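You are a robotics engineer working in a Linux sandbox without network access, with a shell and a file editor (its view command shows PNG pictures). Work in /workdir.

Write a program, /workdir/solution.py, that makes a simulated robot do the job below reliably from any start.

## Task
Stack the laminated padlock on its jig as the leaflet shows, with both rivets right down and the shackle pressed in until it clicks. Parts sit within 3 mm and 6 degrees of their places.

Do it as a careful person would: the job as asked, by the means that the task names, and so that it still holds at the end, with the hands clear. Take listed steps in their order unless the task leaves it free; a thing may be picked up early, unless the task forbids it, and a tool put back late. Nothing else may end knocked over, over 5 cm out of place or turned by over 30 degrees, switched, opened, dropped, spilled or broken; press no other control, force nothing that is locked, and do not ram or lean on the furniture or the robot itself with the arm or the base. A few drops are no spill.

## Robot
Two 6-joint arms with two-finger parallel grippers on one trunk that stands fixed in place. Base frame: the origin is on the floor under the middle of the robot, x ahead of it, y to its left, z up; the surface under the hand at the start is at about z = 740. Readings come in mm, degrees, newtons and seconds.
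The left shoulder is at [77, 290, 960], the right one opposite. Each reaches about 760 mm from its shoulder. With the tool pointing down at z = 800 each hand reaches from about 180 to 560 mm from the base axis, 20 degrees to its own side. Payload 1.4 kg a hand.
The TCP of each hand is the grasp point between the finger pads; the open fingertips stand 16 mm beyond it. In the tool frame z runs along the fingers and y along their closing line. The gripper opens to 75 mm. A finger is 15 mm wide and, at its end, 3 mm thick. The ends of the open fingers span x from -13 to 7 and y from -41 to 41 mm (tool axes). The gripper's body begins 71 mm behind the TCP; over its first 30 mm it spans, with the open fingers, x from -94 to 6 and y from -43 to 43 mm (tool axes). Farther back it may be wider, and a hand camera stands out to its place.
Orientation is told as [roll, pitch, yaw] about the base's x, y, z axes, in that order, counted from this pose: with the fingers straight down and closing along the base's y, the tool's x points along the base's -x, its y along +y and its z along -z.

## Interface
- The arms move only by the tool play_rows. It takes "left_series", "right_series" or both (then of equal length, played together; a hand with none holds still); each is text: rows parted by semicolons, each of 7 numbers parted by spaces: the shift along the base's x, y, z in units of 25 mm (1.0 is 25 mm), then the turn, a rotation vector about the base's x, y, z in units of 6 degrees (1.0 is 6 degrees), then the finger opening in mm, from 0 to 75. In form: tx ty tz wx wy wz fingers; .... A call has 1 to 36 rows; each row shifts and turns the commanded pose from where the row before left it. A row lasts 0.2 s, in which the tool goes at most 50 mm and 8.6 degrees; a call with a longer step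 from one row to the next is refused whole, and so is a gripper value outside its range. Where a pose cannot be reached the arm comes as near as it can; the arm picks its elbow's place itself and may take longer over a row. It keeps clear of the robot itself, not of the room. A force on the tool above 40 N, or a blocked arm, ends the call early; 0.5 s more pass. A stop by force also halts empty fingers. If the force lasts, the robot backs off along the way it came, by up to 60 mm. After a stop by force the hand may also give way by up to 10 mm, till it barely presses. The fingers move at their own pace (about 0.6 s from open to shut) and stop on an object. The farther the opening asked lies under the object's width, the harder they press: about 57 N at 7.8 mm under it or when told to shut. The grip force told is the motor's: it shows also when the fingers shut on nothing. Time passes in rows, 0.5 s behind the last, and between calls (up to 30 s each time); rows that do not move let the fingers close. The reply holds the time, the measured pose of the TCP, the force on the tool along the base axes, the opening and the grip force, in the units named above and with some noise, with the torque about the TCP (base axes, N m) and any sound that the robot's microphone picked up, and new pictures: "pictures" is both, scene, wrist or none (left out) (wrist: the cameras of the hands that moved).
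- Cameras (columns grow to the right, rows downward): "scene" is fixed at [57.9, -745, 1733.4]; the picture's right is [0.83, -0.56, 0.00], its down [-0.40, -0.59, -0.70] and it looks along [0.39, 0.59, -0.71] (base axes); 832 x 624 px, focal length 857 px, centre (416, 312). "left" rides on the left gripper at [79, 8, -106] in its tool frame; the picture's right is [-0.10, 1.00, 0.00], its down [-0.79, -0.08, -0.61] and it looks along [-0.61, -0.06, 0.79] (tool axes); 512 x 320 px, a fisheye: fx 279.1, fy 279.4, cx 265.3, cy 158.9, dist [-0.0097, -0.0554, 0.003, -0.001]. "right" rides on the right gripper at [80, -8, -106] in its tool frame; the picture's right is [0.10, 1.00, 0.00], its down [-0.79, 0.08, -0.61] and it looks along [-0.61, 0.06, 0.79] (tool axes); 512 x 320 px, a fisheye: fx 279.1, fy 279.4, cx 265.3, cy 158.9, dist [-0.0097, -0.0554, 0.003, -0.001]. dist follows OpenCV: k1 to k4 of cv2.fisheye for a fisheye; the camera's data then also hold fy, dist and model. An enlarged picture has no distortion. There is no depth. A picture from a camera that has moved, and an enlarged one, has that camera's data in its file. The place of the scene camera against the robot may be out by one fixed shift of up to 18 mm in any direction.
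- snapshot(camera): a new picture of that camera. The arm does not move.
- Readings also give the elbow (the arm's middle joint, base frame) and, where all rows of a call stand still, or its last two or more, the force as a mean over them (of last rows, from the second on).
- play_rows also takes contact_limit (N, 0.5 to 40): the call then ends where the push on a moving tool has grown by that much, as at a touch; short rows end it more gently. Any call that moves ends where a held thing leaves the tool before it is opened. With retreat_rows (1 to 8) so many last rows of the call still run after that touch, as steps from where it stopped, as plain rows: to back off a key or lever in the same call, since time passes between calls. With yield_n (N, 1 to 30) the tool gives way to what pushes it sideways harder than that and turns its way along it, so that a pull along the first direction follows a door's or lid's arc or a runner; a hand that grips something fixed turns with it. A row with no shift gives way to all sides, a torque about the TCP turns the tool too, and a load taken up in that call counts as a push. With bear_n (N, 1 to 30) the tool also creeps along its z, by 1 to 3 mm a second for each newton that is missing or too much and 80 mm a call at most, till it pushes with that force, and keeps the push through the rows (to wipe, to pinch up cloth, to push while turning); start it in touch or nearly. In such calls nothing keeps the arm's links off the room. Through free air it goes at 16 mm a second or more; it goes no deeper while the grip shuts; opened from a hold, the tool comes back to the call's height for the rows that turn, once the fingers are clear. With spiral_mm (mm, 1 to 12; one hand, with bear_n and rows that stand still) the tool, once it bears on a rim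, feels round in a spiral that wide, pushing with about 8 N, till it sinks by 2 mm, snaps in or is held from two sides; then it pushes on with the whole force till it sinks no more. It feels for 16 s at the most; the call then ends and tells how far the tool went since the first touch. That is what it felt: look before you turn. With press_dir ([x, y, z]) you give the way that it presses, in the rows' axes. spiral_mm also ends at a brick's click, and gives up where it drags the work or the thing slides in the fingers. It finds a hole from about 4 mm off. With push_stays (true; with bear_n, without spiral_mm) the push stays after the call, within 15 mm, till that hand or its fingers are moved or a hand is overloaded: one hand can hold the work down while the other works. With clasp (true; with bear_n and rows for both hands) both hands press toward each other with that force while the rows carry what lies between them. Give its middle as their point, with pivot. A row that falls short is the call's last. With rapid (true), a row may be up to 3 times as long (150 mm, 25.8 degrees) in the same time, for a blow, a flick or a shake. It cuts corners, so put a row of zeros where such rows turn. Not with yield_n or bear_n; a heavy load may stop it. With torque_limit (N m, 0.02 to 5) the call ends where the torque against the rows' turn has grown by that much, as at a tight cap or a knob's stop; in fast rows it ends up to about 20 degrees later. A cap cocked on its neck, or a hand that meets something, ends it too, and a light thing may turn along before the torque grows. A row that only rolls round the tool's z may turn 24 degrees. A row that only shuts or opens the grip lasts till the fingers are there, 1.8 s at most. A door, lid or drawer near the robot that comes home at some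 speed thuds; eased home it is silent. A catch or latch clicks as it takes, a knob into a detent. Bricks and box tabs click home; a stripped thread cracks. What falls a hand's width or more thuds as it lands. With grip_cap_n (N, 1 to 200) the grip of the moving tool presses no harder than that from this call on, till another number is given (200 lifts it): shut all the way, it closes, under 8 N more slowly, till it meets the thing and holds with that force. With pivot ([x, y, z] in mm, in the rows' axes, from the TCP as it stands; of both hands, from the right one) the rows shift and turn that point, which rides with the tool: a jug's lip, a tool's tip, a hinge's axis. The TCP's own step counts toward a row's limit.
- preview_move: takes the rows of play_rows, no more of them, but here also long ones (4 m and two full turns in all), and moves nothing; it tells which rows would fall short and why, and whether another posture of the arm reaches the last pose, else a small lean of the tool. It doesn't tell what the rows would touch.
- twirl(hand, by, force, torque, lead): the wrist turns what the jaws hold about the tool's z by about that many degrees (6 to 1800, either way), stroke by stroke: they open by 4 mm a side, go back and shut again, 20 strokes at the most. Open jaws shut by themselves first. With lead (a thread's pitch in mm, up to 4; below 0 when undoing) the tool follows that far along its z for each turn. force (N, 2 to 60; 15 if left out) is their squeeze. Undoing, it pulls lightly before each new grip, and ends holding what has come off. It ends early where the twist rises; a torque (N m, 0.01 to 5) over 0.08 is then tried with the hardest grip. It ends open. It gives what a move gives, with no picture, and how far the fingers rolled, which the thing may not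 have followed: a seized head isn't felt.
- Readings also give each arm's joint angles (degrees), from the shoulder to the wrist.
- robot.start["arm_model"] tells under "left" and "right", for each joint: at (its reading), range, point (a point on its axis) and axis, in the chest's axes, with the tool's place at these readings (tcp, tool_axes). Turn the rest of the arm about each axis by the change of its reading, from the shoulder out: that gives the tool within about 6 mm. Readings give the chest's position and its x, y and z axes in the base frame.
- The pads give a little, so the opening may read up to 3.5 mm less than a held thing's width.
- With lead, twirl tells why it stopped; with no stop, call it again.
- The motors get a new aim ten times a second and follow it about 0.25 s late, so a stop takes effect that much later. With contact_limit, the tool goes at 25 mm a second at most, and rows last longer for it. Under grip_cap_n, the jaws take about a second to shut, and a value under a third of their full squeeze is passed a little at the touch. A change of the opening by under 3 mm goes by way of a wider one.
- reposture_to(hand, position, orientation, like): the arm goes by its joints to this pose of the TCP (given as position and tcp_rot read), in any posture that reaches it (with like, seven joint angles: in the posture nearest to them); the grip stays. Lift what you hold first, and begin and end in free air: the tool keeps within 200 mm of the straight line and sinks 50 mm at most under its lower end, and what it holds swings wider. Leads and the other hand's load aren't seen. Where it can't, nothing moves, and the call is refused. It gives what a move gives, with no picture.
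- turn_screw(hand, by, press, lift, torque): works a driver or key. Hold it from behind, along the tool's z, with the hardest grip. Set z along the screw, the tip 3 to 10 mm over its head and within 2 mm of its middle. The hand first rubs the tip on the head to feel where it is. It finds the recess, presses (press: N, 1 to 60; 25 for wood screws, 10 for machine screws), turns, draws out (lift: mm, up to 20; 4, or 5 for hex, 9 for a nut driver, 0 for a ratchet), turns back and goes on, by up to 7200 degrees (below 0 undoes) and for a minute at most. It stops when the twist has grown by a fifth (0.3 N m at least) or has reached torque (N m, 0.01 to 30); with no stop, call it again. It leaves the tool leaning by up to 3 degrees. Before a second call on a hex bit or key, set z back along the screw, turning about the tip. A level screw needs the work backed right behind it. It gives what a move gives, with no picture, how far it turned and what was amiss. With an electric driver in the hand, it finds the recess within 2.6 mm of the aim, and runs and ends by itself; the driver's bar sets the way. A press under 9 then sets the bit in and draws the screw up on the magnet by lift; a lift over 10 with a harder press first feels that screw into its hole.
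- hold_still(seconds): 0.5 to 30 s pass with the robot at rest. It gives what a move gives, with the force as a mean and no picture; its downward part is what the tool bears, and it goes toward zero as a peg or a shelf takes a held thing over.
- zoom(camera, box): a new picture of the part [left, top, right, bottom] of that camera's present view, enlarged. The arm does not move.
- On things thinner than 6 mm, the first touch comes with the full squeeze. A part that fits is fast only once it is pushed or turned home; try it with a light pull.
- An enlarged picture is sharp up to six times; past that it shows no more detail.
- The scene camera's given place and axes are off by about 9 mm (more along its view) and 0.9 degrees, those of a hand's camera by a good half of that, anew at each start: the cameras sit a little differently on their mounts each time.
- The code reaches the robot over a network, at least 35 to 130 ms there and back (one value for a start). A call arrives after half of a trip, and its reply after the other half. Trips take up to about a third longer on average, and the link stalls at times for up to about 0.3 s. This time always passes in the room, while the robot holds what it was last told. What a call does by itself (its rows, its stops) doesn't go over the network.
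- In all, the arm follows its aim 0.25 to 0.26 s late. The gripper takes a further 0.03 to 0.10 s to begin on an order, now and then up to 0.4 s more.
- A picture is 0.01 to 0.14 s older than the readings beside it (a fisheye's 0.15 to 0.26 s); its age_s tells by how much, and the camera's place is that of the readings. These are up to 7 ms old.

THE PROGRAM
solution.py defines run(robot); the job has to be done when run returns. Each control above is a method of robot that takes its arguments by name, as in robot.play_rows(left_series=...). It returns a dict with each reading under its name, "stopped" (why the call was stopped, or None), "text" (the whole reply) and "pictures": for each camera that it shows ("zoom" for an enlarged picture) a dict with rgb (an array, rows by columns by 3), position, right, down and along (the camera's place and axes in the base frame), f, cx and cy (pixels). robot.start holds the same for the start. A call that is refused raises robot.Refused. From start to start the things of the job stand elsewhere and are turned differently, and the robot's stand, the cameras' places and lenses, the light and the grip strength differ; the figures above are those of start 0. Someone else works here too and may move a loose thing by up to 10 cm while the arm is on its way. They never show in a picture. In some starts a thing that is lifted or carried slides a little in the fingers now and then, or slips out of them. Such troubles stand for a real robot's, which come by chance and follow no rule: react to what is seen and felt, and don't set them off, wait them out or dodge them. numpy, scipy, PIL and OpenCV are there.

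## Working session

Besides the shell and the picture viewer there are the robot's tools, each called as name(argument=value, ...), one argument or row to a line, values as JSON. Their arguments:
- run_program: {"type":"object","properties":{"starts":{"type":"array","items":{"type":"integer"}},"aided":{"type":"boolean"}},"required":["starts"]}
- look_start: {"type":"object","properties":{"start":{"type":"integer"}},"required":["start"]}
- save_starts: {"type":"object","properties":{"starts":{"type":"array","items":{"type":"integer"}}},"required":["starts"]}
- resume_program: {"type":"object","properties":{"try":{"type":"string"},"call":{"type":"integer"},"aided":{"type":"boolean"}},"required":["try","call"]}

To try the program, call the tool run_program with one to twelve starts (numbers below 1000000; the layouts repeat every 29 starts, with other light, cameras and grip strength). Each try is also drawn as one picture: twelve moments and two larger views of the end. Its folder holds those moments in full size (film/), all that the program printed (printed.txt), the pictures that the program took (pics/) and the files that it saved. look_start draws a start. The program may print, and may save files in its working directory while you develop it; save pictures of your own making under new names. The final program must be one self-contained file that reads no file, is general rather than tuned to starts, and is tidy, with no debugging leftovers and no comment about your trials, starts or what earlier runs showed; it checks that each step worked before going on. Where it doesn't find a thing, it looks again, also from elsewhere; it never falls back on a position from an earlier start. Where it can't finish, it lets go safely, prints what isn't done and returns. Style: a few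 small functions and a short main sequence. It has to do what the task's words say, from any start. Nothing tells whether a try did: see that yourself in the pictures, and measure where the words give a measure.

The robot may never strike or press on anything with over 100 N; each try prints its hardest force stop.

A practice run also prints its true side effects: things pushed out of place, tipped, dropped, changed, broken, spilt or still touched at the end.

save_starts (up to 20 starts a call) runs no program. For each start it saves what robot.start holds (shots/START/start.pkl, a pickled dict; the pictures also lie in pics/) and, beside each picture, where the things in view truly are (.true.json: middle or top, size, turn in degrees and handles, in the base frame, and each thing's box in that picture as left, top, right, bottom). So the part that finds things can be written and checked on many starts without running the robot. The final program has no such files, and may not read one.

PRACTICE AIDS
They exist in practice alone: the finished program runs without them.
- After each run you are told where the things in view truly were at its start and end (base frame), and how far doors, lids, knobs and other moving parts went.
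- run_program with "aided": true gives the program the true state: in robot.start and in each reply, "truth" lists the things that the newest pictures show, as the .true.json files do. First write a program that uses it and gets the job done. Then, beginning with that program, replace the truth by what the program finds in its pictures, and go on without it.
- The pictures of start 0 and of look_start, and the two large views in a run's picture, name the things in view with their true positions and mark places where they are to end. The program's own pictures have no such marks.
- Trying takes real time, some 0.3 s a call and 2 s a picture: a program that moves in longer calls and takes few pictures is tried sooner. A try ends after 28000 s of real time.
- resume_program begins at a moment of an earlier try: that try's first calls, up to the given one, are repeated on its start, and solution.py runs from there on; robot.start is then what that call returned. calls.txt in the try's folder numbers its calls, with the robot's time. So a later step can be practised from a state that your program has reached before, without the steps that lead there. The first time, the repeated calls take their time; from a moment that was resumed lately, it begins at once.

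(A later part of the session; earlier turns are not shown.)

```bash
cd /workdir && ls -la . dev runs && cat dev/p0_head.py dev/p1_geom.py dev/p2_fit.py
```

```text
.:
total 100
drwxr-xr-x  7 agent agent 4096 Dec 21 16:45 .
drwxr-xr-x 22 root  root  4096 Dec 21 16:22 ..
-rw-r--r--  1 agent agent  561 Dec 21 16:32 an1.py
-rw-r--r--  1 agent agent 1054 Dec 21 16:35 an2.py
-rw-r--r--  1 agent agent 1125 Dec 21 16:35 an3.py
-rw-r--r--  1 agent agent  605 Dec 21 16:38 an4.py
-rw-r--r--  1 agent agent 1511 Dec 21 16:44 c1.py
-rw-r--r--  1 agent agent 2022 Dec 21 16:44 c2.py
-rw-r--r--  1 agent agent  762 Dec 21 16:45 c3.pkl
-rw-r--r--  1 agent agent 2864 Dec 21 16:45 c3.py
-rw-r--r--  1 agent agent 2022 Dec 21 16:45 c4.pkl
-rw-r--r--  1 agent agent 1247 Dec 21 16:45 c4.py
-rw-r--r--  1 agent agent 2073 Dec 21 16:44 calib.py
drwxr-xr-x  2 agent agent 4096 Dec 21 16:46 dev
-rw-r--r--  1 agent agent 1786 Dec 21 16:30 kin.py
-rw-r--r--  1 agent agent 1492 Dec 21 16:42 meas.py
-rw-r--r--  1 agent agent  330 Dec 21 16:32 mont.py
drwxr-xr-x  2 agent agent 4096 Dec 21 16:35 pics
-rw-r--r--  1 agent agent 1305 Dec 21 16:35 plot.py
drwxr-xr-x 14 agent agent 4096 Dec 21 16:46 runs
drwxr-xr-x 42 agent agent 4096 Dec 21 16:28 shots
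-rw-r--r--  1 agent agent  891 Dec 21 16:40 show.py
-rw-r--r--  1 agent agent 3617 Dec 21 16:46 solution.py
drwxr-xr-x  3 agent agent 4096 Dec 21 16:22 start0
-rw-r--r--  1 agent agent  690 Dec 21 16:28 survey.py

dev:
total 52
drwxr-xr-x 2 agent agent 4096 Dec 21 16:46 .
drwxr-xr-x 7 agent agent 4096 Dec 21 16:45 ..
-rw-r--r-- 1 agent agent 2954 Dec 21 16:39 base0.py
-rw-r--r-- 1 agent agent 1062 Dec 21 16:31 e1.py
-rw-r--r-- 1 agent agent  765 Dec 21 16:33 e2.py
-rw-r--r-- 1 agent agent  633 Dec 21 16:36 e3.py
-rw-r--r-- 1 agent agent 1878 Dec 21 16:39 e4.py
-rw-r--r-- 1 agent agent  663 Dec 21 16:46 e5.py
-rw-r--r-- 1 agent agent 1303 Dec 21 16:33 jbase.py
-rw-r--r-- 1 agent agent  173 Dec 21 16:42 p0_head.py
-rw-r--r-- 1 agent agent 3919 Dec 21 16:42 p1_geom.py
-rw-r--r-- 1 agent agent 5002 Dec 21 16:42 p2_fit.py

runs:
total 56
drwxr-xr-x 14 agent agent 4096 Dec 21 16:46 .
drwxr-xr-x  7 agent agent 4096 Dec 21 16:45 ..
drwxr-xr-x  3 agent agent 4096 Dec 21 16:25 002_start1
drwxr-xr-x  4 agent agent 4096 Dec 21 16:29 004_start1
drwxr-xr-x  4 agent agent 4096 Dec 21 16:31 005_start1
drwxr-xr-x  4 agent agent 4096 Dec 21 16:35 006_start1
drwxr-xr-x  4 agent agent 4096 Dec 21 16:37 007_start1
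drwxr-xr-x  4 agent agent 4096 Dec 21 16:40 008_start2
drwxr-xr-x  4 agent agent 4096 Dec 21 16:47 009_start2
drwxr-xr-x  4 agent agent 4096 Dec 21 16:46 009_start3
drwxr-xr-x  4 agent agent 4096 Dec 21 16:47 009_start4
drwxr-xr-x  4 agent agent 4096 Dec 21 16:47 009_start5
drwxr-xr-x  4 agent agent 4096 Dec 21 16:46 009_start6
drwxr-xr-x  4 agent agent 4096 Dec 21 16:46 009_start7
import itertools

import cv2
import numpy as np
from numpy.linalg import inv, norm
from scipy.spatial import ConvexHull
from scipy.spatial.transform import Rotation as Rot

# ---------------------------------------------------------------- geometry

def pose(p=(0, 0, 0), R=None):
    T = np.eye(4)
    T[:3, 3] = p
    if R is not None:
        T[:3, :3] = R
    return T


def turn(axis, degrees):
    return Rot.from_euler(axis, degrees, degrees=True).as_matrix()


def apply(T, P):
    return np.asarray(P, float) @ T[:3, :3].T + T[:3, 3]


def unit(v):
    return v / (np.linalg.norm(v, axis=-1, keepdims=True) + 1e-12)


def nudge(T, step):
    """T shifted (mm) and turned (degrees) about its own axes."""
    return T @ pose(step[:3], Rot.from_rotvec(step[3:], degrees=True).as_matrix())


def between(A, B):
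    """The step that nudges A onto B."""
    D = inv(A) @ B
    return np.r_[D[:3, 3], Rot.from_matrix(D[:3, :3]).as_rotvec(degrees=True)]


def yaw_of(T):
    return np.degrees(np.arctan2(-T[0, 1], T[1, 1]))


def tilt_of(T):
    return np.degrees(np.arccos(min(1, abs(T[2, 2]))))


def rectangle(hx, hy, corner=0., at=(0, 0)):
    """Outline of a rectangle, anticlockwise, with rounded corners."""
    arc = np.radians([0, 30, 60, 90] if corner else [0])
    return np.vstack([np.c_[sx * (hx - corner) + corner * np.cos(arc + k * np.pi / 2),
                            sy * (hy - corner) + corner * np.sin(arc + k * np.pi / 2)]
                      for k, (sx, sy) in enumerate([(1, 1), (-1, 1), (-1, -1), (1, -1)])]) + at


def disc(r, at=(0, 0), n=12):
    a = np.arange(n) * 2 * np.pi / n
    return r * np.c_[np.cos(a), np.sin(a)] + at


def lifted(outline, z):
    return np.c_[outline, np.full(len(outline), float(z))]


class Solid:
    """A convex body, kept as its corners and its bounding planes."""

    def __init__(self, corners, planes=None):
        self.corners = np.asarray(corners, float)
        self.planes = np.unique(ConvexHull(corners).equations.round(6), axis=0) if planes is None else planes

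    def at(self, T):
        return Solid(apply(T, self.corners), self.planes @ inv(T))

    def gap(self, P):
        return (P @ self.planes[:, :3].T + self.planes[:, 3]).max(1)

    def hides(self, eye, P, margin):
        """Which points lie behind the body, grown by margin, as seen from eye."""
        a = self.planes[:, :3] @ eye + self.planes[:, 3] - margin
        b = (P - eye) @ self.planes[:, :3].T
        t = -a / np.where(np.abs(b) < 1e-9, 1e-9, b)
        enter, leave = np.where(b < 0, t, 0).max(1), np.where(b < 0, np.inf, t).min(1)
        clear = 1 - (2 * max(margin, 0) + 1) / np.linalg.norm(P - eye, axis=1)
        return (enter < leave) & (enter < clear)


def prism(outline, z0, z1):
    return Solid(np.vstack([lifted(outline, z0), lifted(outline, z1)]))


# Edge samples are rows of: point (3), direction (3), weight.

def lines(A, B, step=2., weight=1.):
    rows = [np.zeros((0, 7))]
    for a, b in zip(np.atleast_2d(A), np.atleast_2d(B)):
        n = int(np.linalg.norm(b - a) / step + .93) or 1
        P = a + (np.arange(n)[:, None] + .5) / n * (b - a)
        rows.append(np.c_[P, np.tile(unit(b - a), (n, 1)), np.full(n, weight)])
    return np.vstack(rows)


def loop(outline, z, step=2., weight=1.):
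    P = lifted(outline, z)
    return lines(P, np.roll(P, -1, 0), step, weight)


def ring(r, at, z, n=16, weight=1.):
    u = disc(1, n=n)
    return np.c_[lifted(r * u + at, z), -u[:, 1], u[:, 0], np.zeros(n), np.full(n, weight)]


def facing(edges, eye):
    """Which samples of an anticlockwise level loop have their outer side toward eye."""
    sight = eye - edges[:, :3]
    return edges[:, 4] * sight[:, 0] - edges[:, 3] * sight[:, 1] > 0


def rod(axis, r, eye, weight=1.):
    """Both contours of a round bar along a row of points."""
    along = unit(np.gradient(axis, axis=0))
    side = unit(np.cross(along, axis - eye)) * r
    return np.vstack([np.c_[axis + s * side, along, np.full(len(axis), weight)] for s in (1, -1)])


def upright(at, z0, z1, n):
    return np.linspace([*at, z0], [*at, z1], n)
# ---------------------------------------------------------------- fitting shapes to pictures

class View:
    """An undistorted picture. T is the camera's pose, blockers are solids that stand in the way."""

    def __init__(self, picture):
        u, _, vt = np.linalg.svd(np.c_[picture['right'], picture['down'], picture['along']])
        self.read = self.T = pose(picture['position'], u @ vt)
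        self.f, self.centre = picture['f'], np.array([picture['cx'], picture['cy']]) - .5
        self.rgb = np.asarray(picture['rgb'])[..., :3]
        self.size = np.array(self.rgb.shape[1::-1])
        self.image = cv2.GaussianBlur(np.log(self.rgb.astype(np.float32) + 25), (0, 0), .7)
        self.blockers = []

    def pixels(self, P):
        C = apply(inv(self.T), P)
        return C[..., :2] / np.maximum(C[..., 2:], 1) * self.f + self.centre

    def rays(self, uv):
        uv = np.atleast_2d(uv)
        return np.c_[(uv - self.centre) / self.f, np.ones(len(uv))] @ self.T[:3, :3].T

    def on_level(self, uv, z):
        d = self.rays(uv)
        return self.T[:3, 3] + d * (z - self.T[2, 3]) / d[:, 2:]

    def sees(self, P):
        uv = self.pixels(P)
        ok = ((uv > 3) & (uv < self.size - 4)).all(1)
        for solid, margin in self.blockers:
            ok &= ~solid.hides(self.T[:3, 3], P, margin)
        return ok

    def sample(self, uv, image=None):
        uv = uv.astype(np.float32)
        return cv2.remap(self.image if image is None else image, uv[..., 0], uv[..., 1],
                         cv2.INTER_LINEAR, borderMode=cv2.BORDER_REPLICATE)

    def edges_of(self, shape, T):
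        """The samples of a shape that this view can see."""
        edges = shape(apply(inv(T), self.T[:3, 3]))
        return edges[self.sees(apply(T, edges[:, :3]))]

    def project(self, edges, T):
        uv = self.pixels(apply(T, edges[:, :3]))
        along = unit(self.pixels(apply(T, edges[:, :3] + .1 * edges[:, 3:6])) - uv)
        return uv, along[:, ::-1] * [1, -1]

    def match(self, uv, normal, spread):
        """For each sample, the offset along its normal to the likeliest edge, and that edge's strength."""
        offsets = np.arange(-int(2.5 * spread) - 3, int(2.5 * spread) + 4.)
        grid = uv[:, None] + offsets[:, None] * normal[:, None]
        side = normal[:, None, ::-1] * [1.3, -1.3]
        colour = (self.sample(grid - side) + self.sample(grid) + self.sample(grid + side)) / 3
        change = colour[:, 2:] - colour[:, :-2]
        tint = change - change.mean(2, keepdims=True)
        g = np.sqrt((change ** 2).mean(2) + 6 * (tint ** 2).mean(2))
        before, here, after = g[:, :-2], g[:, 1:-1], g[:, 2:]
        offsets = offsets[2:-2] + (after - before) / (2 * np.maximum(2 * here - before - after, 1e-6))
        strength = here ** 2 / (here ** 2 + .07 ** 2) * ((here >= before) & (here > after))
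        best = (strength * here ** .3 * np.exp(-.5 * np.clip(offsets / spread, -9, 9) ** 2)).argmax(1)
        rows = np.arange(len(uv))
        return np.clip(offsets[rows, best], -99, 99), strength[rows, best]


def fit(views, shape, T, give, spreads=(4, 3, 2, 1.5, 1, 1), anchor=None):
    """Moves T till the shape's edges lie on edges of the pictures; gives the pose and a score of 0 to 1.

    give is how far each of its shifts (mm) and turns (degrees) may be from the anchor pose."""
    anchor = T if anchor is None else anchor
    stiff = 1 / np.maximum(np.asarray(give, float), 1e-3) ** 2
    for spread in spreads:
        J, d, w = [], [], []
        for view in views:
            edges = view.edges_of(shape, T)
            if len(edges) < 4:
                continue
            uv, normal = view.project(edges, T)
            offset, strength = view.match(uv, normal, spread)
            M = inv(view.T) @ T
            C = apply(M, edges[:, :3])
            push = np.c_[normal, -(normal * C[:, :2]).sum(1) / C[:, 2]] * view.f / C[:, 2:] @ M[:3, :3]
            J.append(np.c_[push, np.radians(np.cross(edges[:, :3], push))])
            d.append(offset)
            w.append(strength * edges[:, 6])
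        if not J:
            return T, 0.
        J, d, w = np.vstack(J), np.concatenate(d), np.concatenate(w)
        step, away = np.zeros(6), between(anchor, T)
        for scale in np.array([1.5, 1, .7, .5, .5]) * spread:
            trust = w / (1 + ((d - J @ step) / scale) ** 2) ** 2 / (1 + .5 * spread ** 2)
            step = np.linalg.solve(J.T * trust @ J + np.diag(stiff), J.T @ (trust * d) - stiff * away)
        T = nudge(T, step)
    return T, score(views, shape, T)


def score(views, shape, T):
    """The share of the shape's visible edges that lie on edges of the pictures."""
    found, total = 0, 8
    for view in views:
        edges = view.edges_of(shape, T)
        if len(edges):
            offset, strength = view.match(*view.project(edges, T), 1.)
            found += edges[:, 6] @ (strength * np.exp(-.5 * (offset / .9) ** 2))
            total += edges[:, 6].sum()
    return found / total
```

```bash
cd /workdir && cat dev/base0.py dev/e5.py calib.py show.py kin.py c1.py c2.py
```

```text
import numpy as np, pickle, time
from scipy.spatial.transform import Rotation as Rot
np.set_printoptions(precision=2,suppress=True,linewidth=200)
R0=np.diag([-1.,1,-1])
def ori(yaw,pitch):
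    return Rot.from_euler('z',yaw,degrees=True).as_matrix()@Rot.from_euler('y',-pitch,degrees=True).as_matrix()@R0
LOG=[]
class Arm:
    def __init__(s,robot,side):
        s.robot=robot; s.side=side; s.read(robot.start); s.cp=s.p.copy(); s.cR=s.R.copy(); s.grip=75
    def read(s,r):
        s.r=r; s.p=np.array(r[s.side+'_position']); s.rpy=np.array(r[s.side+'_tcp_rot']); s.R=Rot.from_euler('xyz',s.rpy,degrees=True).as_matrix()@R0
        s.F=np.array(r[s.side+'_wrist_force']); s.q=np.array(r[s.side+'_joint angles'])
    def go(s,p=None,R=None,grip=None,step=25,still=1,**kw):
        p=s.cp if p is None else np.array(p,float); R=s.cR if R is None else R
        if grip is not None: s.grip=grip
        d=p-s.cp; w=np.degrees(Rot.from_matrix(R@s.cR.T).as_rotvec())
        n=int(min(30,max(1,np.ceil(np.linalg.norm(d)/step),np.ceil(np.linalg.norm(w)/6))))
        row=' '.join(f'{v:.5f}' for v in np.r_[d/n/25,w/n/6,s.grip])
        rows=[row]*n+[f'0 0 0 0 0 0 {s.grip}']*still
        r=s.robot.play_rows(**{s.side+'_series':';'.join(rows)},**kw)
        s.cp=p.copy(); s.cR=R.copy(); s.read(r)
        print(s.side,'t',r['t'],'cmd',s.cp,'err',s.p-s.cp,np.degrees(Rot.from_matrix(s.R@s.cR.T).as_rotvec()),'F',s.F,'q',s.q,'op',r[s.side+'_opening'],r['stopped'] or '')
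        return r
    def zoom(s,box,tag='',cam=None):
        r=s.robot.zoom(camera=cam or s.side,box=list(box)); z=r['pictures']['zoom']
        LOG.append(dict(tag=tag,pic=z,p=s.p,R=s.R,q=s.q,cp=s.cp,cR=s.cR,cam=cam or s.side,side=s.side,box=box))
        return z
def save():
    pickle.dump(LOG,open('log.pkl','wb'))
CAMS={'left':([79,8,-106],[[-.1,1,0],[-.79,-.08,-.61],[-.61,-.06,.79]]),'right':([80,-8,-106],[[.1,1,0],[-.79,.08,-.61],[-.61,.06,.79]])}
def look(A,P,w,tag=''):
    c=A.robot.start['pictures'][A.side]
    p0=np.array(A.robot.start[A.side+'_position']); Rs=Rot.from_euler('xyz',A.robot.start[A.side+'_tcp_rot'],degrees=True).as_matrix()@R0
    cp=A.p+A.R@Rs.T@(c['position']-p0); cR=A.R@Rs.T@np.c_[c['right'],c['down'],c['along']]
    v=cR.T@(np.array(P,float)-cp); th=np.arctan2(np.hypot(v[0],v[1]),v[2]); k=c['dist']
    td=th*(1+k[0]*th**2+k[1]*th**4+k[2]*th**6+k[3]*th**8); u=np.array([c['cx'],c['cy']])+c['f']*td*v[:2]/np.hypot(v[0],v[1])
    h=c['f']*w/2/np.linalg.norm(v)
    box=[max(0,u[0]-h),max(0,u[1]-h),min(512,u[0]+h),min(320,u[1]+h)]
    try: return A.zoom([int(round(b)) for b in box],tag)
    except Exception as e: print('zoom failed',tag,box,e)
def slook(A,P,w,tag=''):
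    c=A.robot.start['pictures']['scene']; v=np.c_[c['right'],c['down'],c['along']].T@(np.array(P,float)-c['position'])
    u=np.array([c['cx'],c['cy']])+c['f']*v[:2]/v[2]; h=c['f']*w/2/v[2]
    return A.zoom([int(u[0]-h),int(u[1]-h*.75),int(u[0]+h),int(u[1]+h*.75)],tag,'scene')
def run(robot):
    L=Arm(robot,'left'); R=Arm(robot,'right')
    L.go([300,200,900],ori(0,0)); R.go([300,-200,900],ori(0,0))
    for A in (L,R):
        for g in (75,40,0):
            A.go(grip=g,still=4); look(A,A.p+A.R[:,2]*-15,130,f'self{g}'); LOG[-1]['g']=A.r[A.side+'_opening']
    if robot.start['left_position'][0]==266.9:
        R.go([400,-60,860],ori(0,0),grip=75); L.go([400,130,870],ori(-90,50),grip=0)
        look(L,R.p+[20,0,30],170,'side'); look(L,R.p+[0,37,-5],60,'side')
        L.go([330,100,880],ori(-60,50),grip=0); look(L,R.p+[20,0,30],170,'side')
        L.go([300,200,900],ori(0,0));
        slook(L,R.p+[0,0,30],220,'scene')
    save()
import pickle,sys
for f in ('p0_head','p1_geom','p2_fit'): exec(open(f'dev/{f}.py').read())
from show import mont
from scipy.optimize import least_squares
np.set_printoptions(precision=2,suppress=True,linewidth=200)
DBG=0
def draw(v,items,txt=''):
    im=np.ascontiguousarray(v.rgb.copy())
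    for shape,T in items:
        e=v.edges_of(shape,T)
        if not len(e): continue
        uv,n=v.project(e,T); o,s=v.match(uv,n,1.)
        for p,oo,ss in zip(uv,o,s):
            q=np.round(p).astype(int); im[q[1]:q[1]+1,q[0]-1:q[0]+2]=im[q[1]-1:q[1]+2,q[0]:q[0]+1]=(0,255,0) if ss*np.exp(-.5*(oo/.9)**2)>.3 else (255,0,0)
    cv2.putText(im,txt,(4,14),0,.5,(255,255,0)); return im
def multistart(views,shape,T,give,rng,n,size):
    best=None
    for k in range(n):
        T1,s=fit(views,shape,nudge(T,rng.normal(size=6)*size*(k>0)),give,(16,12,8,6,4,3,2,1.5,1,1),anchor=T)
        if best is None or s>best[1]: best=(T1,s)
    return best
def bundle(items,P,free,rounds=(3,2,1.5,1,1,1)):
    nf=len(free); N=nf+6*len(items)
    for sp in rounds:
        Js=[np.eye(N)*np.r_[[.5]*nf,[1e-2]*(N-nf)]]; rs=[np.zeros(N)]
        for j,(v,mk,T,pf) in enumerate(items):
            eye=apply(inv(T),v.T[:3,3]); e=mk(P)(eye); ok=v.sees(apply(T,e[:,:3])); uv,n=v.project(e[ok],T); o,s=v.match(uv,n,sp); w=np.sqrt(s*e[ok,6])
            J=np.zeros((len(uv),N))
            for i,k in enumerate(free):
                e2=mk({**P,k:P[k]+1e-4})(eye)
                if len(e2)==len(e): J[:,i]=((v.pixels(apply(T,e2[ok,:3]))-uv)*n).sum(1)/1e-4
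            for i in range(6): J[:,nf+6*j+i]=((v.pixels(apply(nudge(T,np.eye(6)[i]*1e-4*pf),e[ok,:3]))-uv)*n).sum(1)/1e-4
            Js.append(J*w[:,None]); rs.append(-o*w)
        J=np.vstack(Js); r0=np.concatenate(rs); d=np.zeros(N)
        for k in range(8):
            w=1/(1+((r0+J@d)/(sp*.7))**2)**2; w[:N]=1; d=-np.linalg.solve(J.T*w@J,J.T@(w*r0))
        P.update({k:P[k]+d[i] for i,k in enumerate(free)})
        for j,it in enumerate(items): it[2]=nudge(it[2],d[nf+6*j:][:6]*it[3])
    print({k:round(float(P[k]),2) for k in free})
import sys,pickle,numpy as np,cv2
def mont(ims,cols,name='pics/m.png',size=512):
    out=[]
    for im in ims:
        s=size/max(im.shape[:2]); im=cv2.resize(im,None,fx=s,fy=s,interpolation=cv2.INTER_AREA if s<1 else cv2.INTER_LINEAR) if s!=1 else im
        c=np.zeros((size,size,3),np.uint8); c[:im.shape[0],:im.shape[1]]=im[:size,:size]; out.append(c)
    while len(out)%cols: out.append(np.zeros_like(out[0]))
    cv2.imwrite(name,np.vstack([np.hstack(out[i:i+cols]) for i in range(0,len(out),cols)])[...,::-1])
if __name__=='__main__':
    L=pickle.load(open(sys.argv[1]+'/log.pkl','rb'))
    if len(sys.argv)==2: print([(i,l['tag'],int(l['pic']['f'])) for i,l in enumerate(L)]); sys.exit()
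    ims=[]
    for i in sys.argv[3:]:
        im=L[int(i)]['pic']['rgb'].copy(); cv2.putText(im,f"{i} {L[int(i)]['tag']}",(4,14),0,.5,(255,255,0)); ims.append(im)
    mont(ims,int(sys.argv[2]))
import numpy as np, pickle
from scipy.spatial.transform import Rotation as Rot
from scipy.optimize import least_squares
R0=np.diag([-1.,1,-1])
def fk(model,q,chest=np.array([0,0,960.])):
    p=np.array(model['tcp'],float); R=np.array(model['tool_axes']).T
    for i in range(6,-1,-1):
        a=np.array(model['axis'][i])
        if not a.any(): continue
        Q=Rot.from_rotvec(a/np.linalg.norm(a)*np.radians(q[i]-model['at'][i])).as_matrix()
        c=np.array(model['point'][i]); p=c+Q@(p-c); R=Q@R
    return p+chest,R
def ik(model,p,R,q0=None):
    idx=[0,1,3,4,5,6]
    q=np.array(model['at'] if q0 is None else q0,float)
    lo=np.array(model['range'])[idx,0]; hi=np.array(model['range'])[idx,1]
    def f(x):
        q[idx]=x; pp,RR=fk(model,q)
        return np.r_[pp-p,200*Rot.from_matrix(RR@R.T).as_rotvec()]
    s=least_squares(f,np.clip(q[idx],lo+1e-3,hi-1e-3),bounds=(lo,hi)); q[idx]=s.x
    return q.copy(),np.linalg.norm(s.fun)
def ori(yaw,pitch):
    return Rot.from_euler('z',yaw,degrees=True).as_matrix()@Rot.from_euler('y',-pitch,degrees=True).as_matrix()@R0
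if __name__=='__main__':
    d=pickle.load(open('shots/0/start.pkl','rb')); M=d['arm_model']
    np.set_printoptions(precision=0,suppress=True,linewidth=200)
    p=d['pictures']['scene']
    for side,pts in (('left',[(590,65,776),(590,65,830),(590,166,776),(462,70,776),(462,166,776),(500,-45,776),(500,-45,830)]),('right',[(500,-45,776),(500,-45,850),(562,-184,830),(562,-184,880),(574,-247,764),(476,-160,764),(476,-255,800)])):
      for yaw,pitch in ((0,0),(0,15),(0,25),(0,35),(90,0),(90,-15),(90,-25),(90,-35),(-90,0),(-90,20),(-90,-15),(-90,-25)):
        print(side,yaw,pitch,' | '.join(f"{q[[3,4,5,6]]}{'' if e<1 else ' X%d'%e}" for q,e in (ik(M[side],np.array(P),ori(yaw,pitch)) for P in pts)))
exec(open('calib.py').read())
L=pickle.load(open('runs/008_start2/log.pkl','rb')); rng=np.random.default_rng(0)
def slab(hx,hy,z0,z1,eye,step=3):
    e=loop(rectangle(hx,hy),z1,step); b=loop(rectangle(hx,hy),z0,step); return [e,b[facing(b,eye)]]
P=dict(hx=42,hy=55.5,th=9,sx=35.5,sy=49,sr=3.36,sz=.8,px=14.4,py=34.5,ph=6,qx=9.1,qy=24,qr=1.9,lx=32.1,lw=4.4,ly=30,bx=42,by=55.5)
def jig(P):
    def shape(eye):
        b=loop(rectangle(P['bx'],P['by']),-P['th'],3)
        e=[loop(rectangle(P['hx'],P['hy']),0,3),b[facing(b,eye)]]+slab(P['px'],P['py'],0,P['ph'],eye,2.2)+[ring(P['sr'],c,P['sz'],10) for c in rectangle(P['sx'],P['sy'])]
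        e+=[rod(upright((s*P['qx'],s*P['qy']),10,34,12),P['qr'],eye) for s in (1,-1)]+[loop(rectangle(P['lw'],P['ly'],at=(P['lx'],0)),0,2.3)]
        return np.vstack(e)
    return shape
items=[]
for i in (10,11,12,13,14,23):
    v=View(L[i]['pic']); T,s=multistart([v],jig(P),(pose([505,-47,750]) if i!=14 else items[-1][2]),[20]*3+[5]*3,rng,16,[8,8,4,1,1,1]); print(i,s,between(pose(),T)); items.append([v,jig,T,1])
import json
pic=json.load(open('runs/004_start1/pics/011_zoom.json')); pic['rgb']=cv2.imread('runs/004_start1/pics/011_zoom.png')[...,::-1]
v=View(pic); T,s=multistart([v],jig(P),pose([489,-57,750]),[20]*3+[1]*3,rng,5,[1,1,1,0,0,0]); print(s,between(pose(),T)); items.append([v,jig,T,1])
DBG=1;bundle(items,P,[k for k in P if k!='sy'])
for v,mk,T,_ in items: print(score([v],mk(P),T),between(pose(),T))
mont([draw(v,[(mk(P),T)]) for v,mk,T,_ in items[:6]],3)
exec(open('calib.py').read())
import json
L=pickle.load(open('runs/008_start2/log.pkl','rb')); rng=np.random.default_rng(0)
P=dict(hx=16.5,hy=32,c=7,qx=9.2,qy=24,qr=2.4,kr=5,cr=8.8,ly=16.3,lr=5.4,sr=5.4,th=5,wx=7.8,wy=12.5,ex=5.4,ey=21.5)
def mk(kind):
  def m(P):
    def shape(eye):
        o=rectangle(P['hx'],P['hy'],P['c']); b=loop(o,-P['th'],2.1)
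        e=[loop(o,0,2.1),b[facing(b,eye)]]+[ring(P['qr'],c,0,12) for c in rectangle(P['qx'],P['qy'])]
        if kind=='keyhole': e+=[ring(P['kr'],(0,0),0,20)]
        if kind=='core': e+=[ring(P['cr'],(0,0),0,30)]+[ring(P['lr'],(0,s*P['ly']),0,20) for s in (1,-1)]
        if kind=='splate': e+=[ring(P['sr'],(0,s*P['ly']),0,20) for s in (1,-1)]
        if kind=='latch': e+=[lines(np.array([s*P['wx'],-12,0]),np.array([s*P['wx'],12,0])) for s in (1,-1)]+[lines(np.array([s*6,t*P['wy'],0]),np.array([s*7.5,t*P['wy'],0]),.5) for s in (1,-1) for t in (1,-1)]+[lines(np.array([s*P['ex'],t*13,0]),np.array([s*P['ex'],t*17,0]),1) for s in (1,-1) for t in (1,-1)]+[lines(np.array([-1.5,t*P['ey'],0]),np.array([1.5,t*P['ey'],0]),1) for t in (1,-1)]
        return np.vstack(e)
    return shape
  return m
items=[]
for i,kind,p in ((17,'keyhole',(462,70)),(18,'splate',(523,64)),(19,'core',(462,163)),(20,'core',(526,166)),(21,'latch',(591,169)),(22,'splate',(523,64))):
    v=View(L[i]['pic']); T,s=multistart([v],mk(kind)(P),pose([p[0]+5,p[1]+7,763]),[20]*3+[5]*3,rng,30,[4,4,2,1,1,1]); print(i,s,between(pose(),T)); items.append([v,mk(kind),T,1])
pic=json.load(open('runs/004_start1/pics/012_zoom.json')); pic['rgb']=cv2.imread('runs/004_start1/pics/012_zoom.png')[...,::-1]
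for kind,p in (('keyhole',(444.5,55)),('core',(566,60)),('splate',(505.5,50))):
    v=View(pic); T,s=multistart([v],mk(kind)(P),pose([*p,763]),[20]*3+[1]*3,rng,5,[1,1,1,0,0,2]); print(s,between(pose(),T)); items.append([v,mk(kind),T,1])
bundle(items,P,[k for k in P if k!='qy'])
for v,m,T,_ in items: print(score([v],m(P),T),between(pose(),T))
mont([draw(v,[(m(P),T)]) for v,m,T,_ in items[:6]],3)
```

View /workdir/start0/pics/000_scene.png

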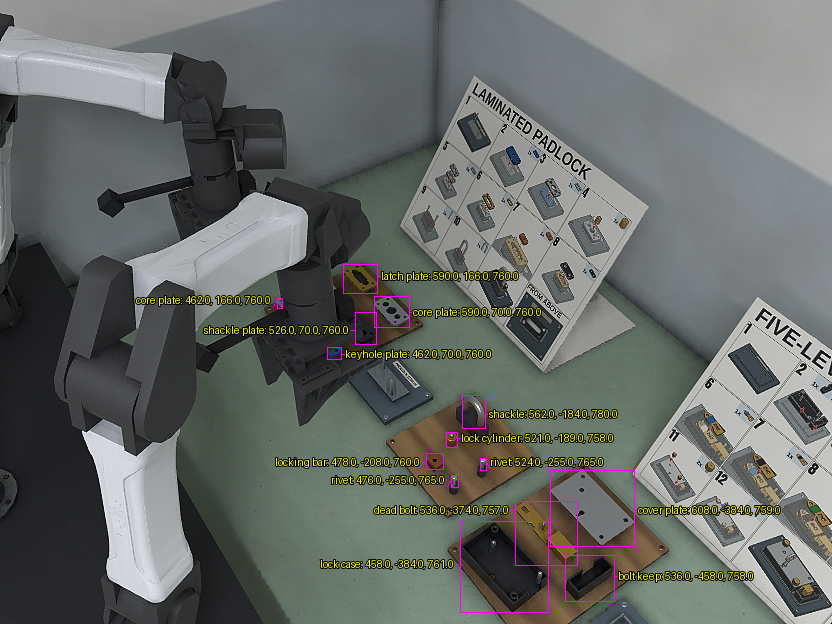

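```bash
cd /workdir && python show.py runs/008_start2 && python show.py runs/008_start2 3 0 3 4 8 9 10 12 15 21 && cp pics/m.png pics/m1.png && python show.py runs/009_start2 && python show.py runs/009_start2 4 0 1 2 3 4 5 6 7 8 9; ls runs/00*/pics | head -80; cat runs/009_start2/calls.txt | head
```

```text
[(0, 'trayR', 509), (1, 'trayR', 459), (2, 'trayR', 481), (3, 'cyl', 1606), (4, 'bar', 1676), (5, 'rivet', 864), (6, 'cyl', 1764), (7, 'rivet', 1125), (8, 'shackle', 1146), (9, 'shackle', 974), (10, 'jig', 447), (11, 'jig', 476), (12, 'jig', 440), (13, 'jig', 585), (14, 'jig', 1223), (15, 'trayL', 434), (16, 'trayL', 372), (17, 'keyhole', 785), (18, 'splate', 1035), (19, 'core', 713), (20, 'core', 955), (21, 'latch', 760), (22, 'splate', 620), (23, 'jig', 773), (24, 'fingR', 706), (25, 'fingRs', 6992), (26, 'fingR', 706), (27, 'fingR', 1341), (28, 'fingR', 1910), (29, 'self75', 551), (30, 'self50', 551), (31, 'self25', 551), (32, 'self0', 551), (33, 'self75', 552), (34, 'self50', 552), (35, 'self25', 552), (36, 'self0', 552)]
[(0, 'self75', 353), (1, 'self40', 353), (2, 'self0', 353), (3, 'self75', 355), (4, 'self40', 355), (5, 'self0', 355), (6, 'side', 895), (7, 'side', 1910), (8, 'side', 893), (9, 'scene', 4098)]
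runs/002_start1/pics:
000_left.json
000_left.png
000_right.json
000_right.png
000_scene.json
000_scene.png

runs/004_start1/pics:
000_left.json
000_left.png
000_right.json
000_right.png
000_scene.json
000_scene.png
001_left.json
001_left.png
001_right.json
001_right.png
001_scene.json
001_scene.png
002_zoom.json
002_zoom.png
003_zoom.json
003_zoom.png
004_zoom.json
004_zoom.png
005_zoom.json
005_zoom.png
006_zoom.json
006_zoom.png
007_zoom.json
007_zoom.png
008_zoom.json
008_zoom.png
009_zoom.json
009_zoom.png
010_zoom.json
010_zoom.png
011_zoom.json
011_zoom.png
012_zoom.json
012_zoom.png
013_zoom.json
013_zoom.png

runs/005_start1/pics:
000_left.json
000_left.png
000_right.json
000_right.png
000_scene.json
000_scene.png
003_left.json
003_left.png
003_scene.json
003_scene.png
004_zoom.json
004_zoom.png
005_zoom.json
005_zoom.png
006_left.json
006_left.png
006_scene.json
006_scene.png
007_left.json
007_left.png
007_scene.json
007_scene.png
008_zoom.json
008_zoom.png
044_left.json
044_left.png
045_left.json
045_left.png
046_zoom.json
046_zoom.png
050_right.json
050_right.png
050_scene.json
1 2.2 s play_rows
2 4.0 s play_rows
3 5.5 s play_rows
4 5.6 s zoom
5 7.6 s play_rows
6 7.7 s zoom
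7 9.5 s play_rows
8 9.6 s zoom
9 11.3 s play_rows
10 11.3 s zoom
```

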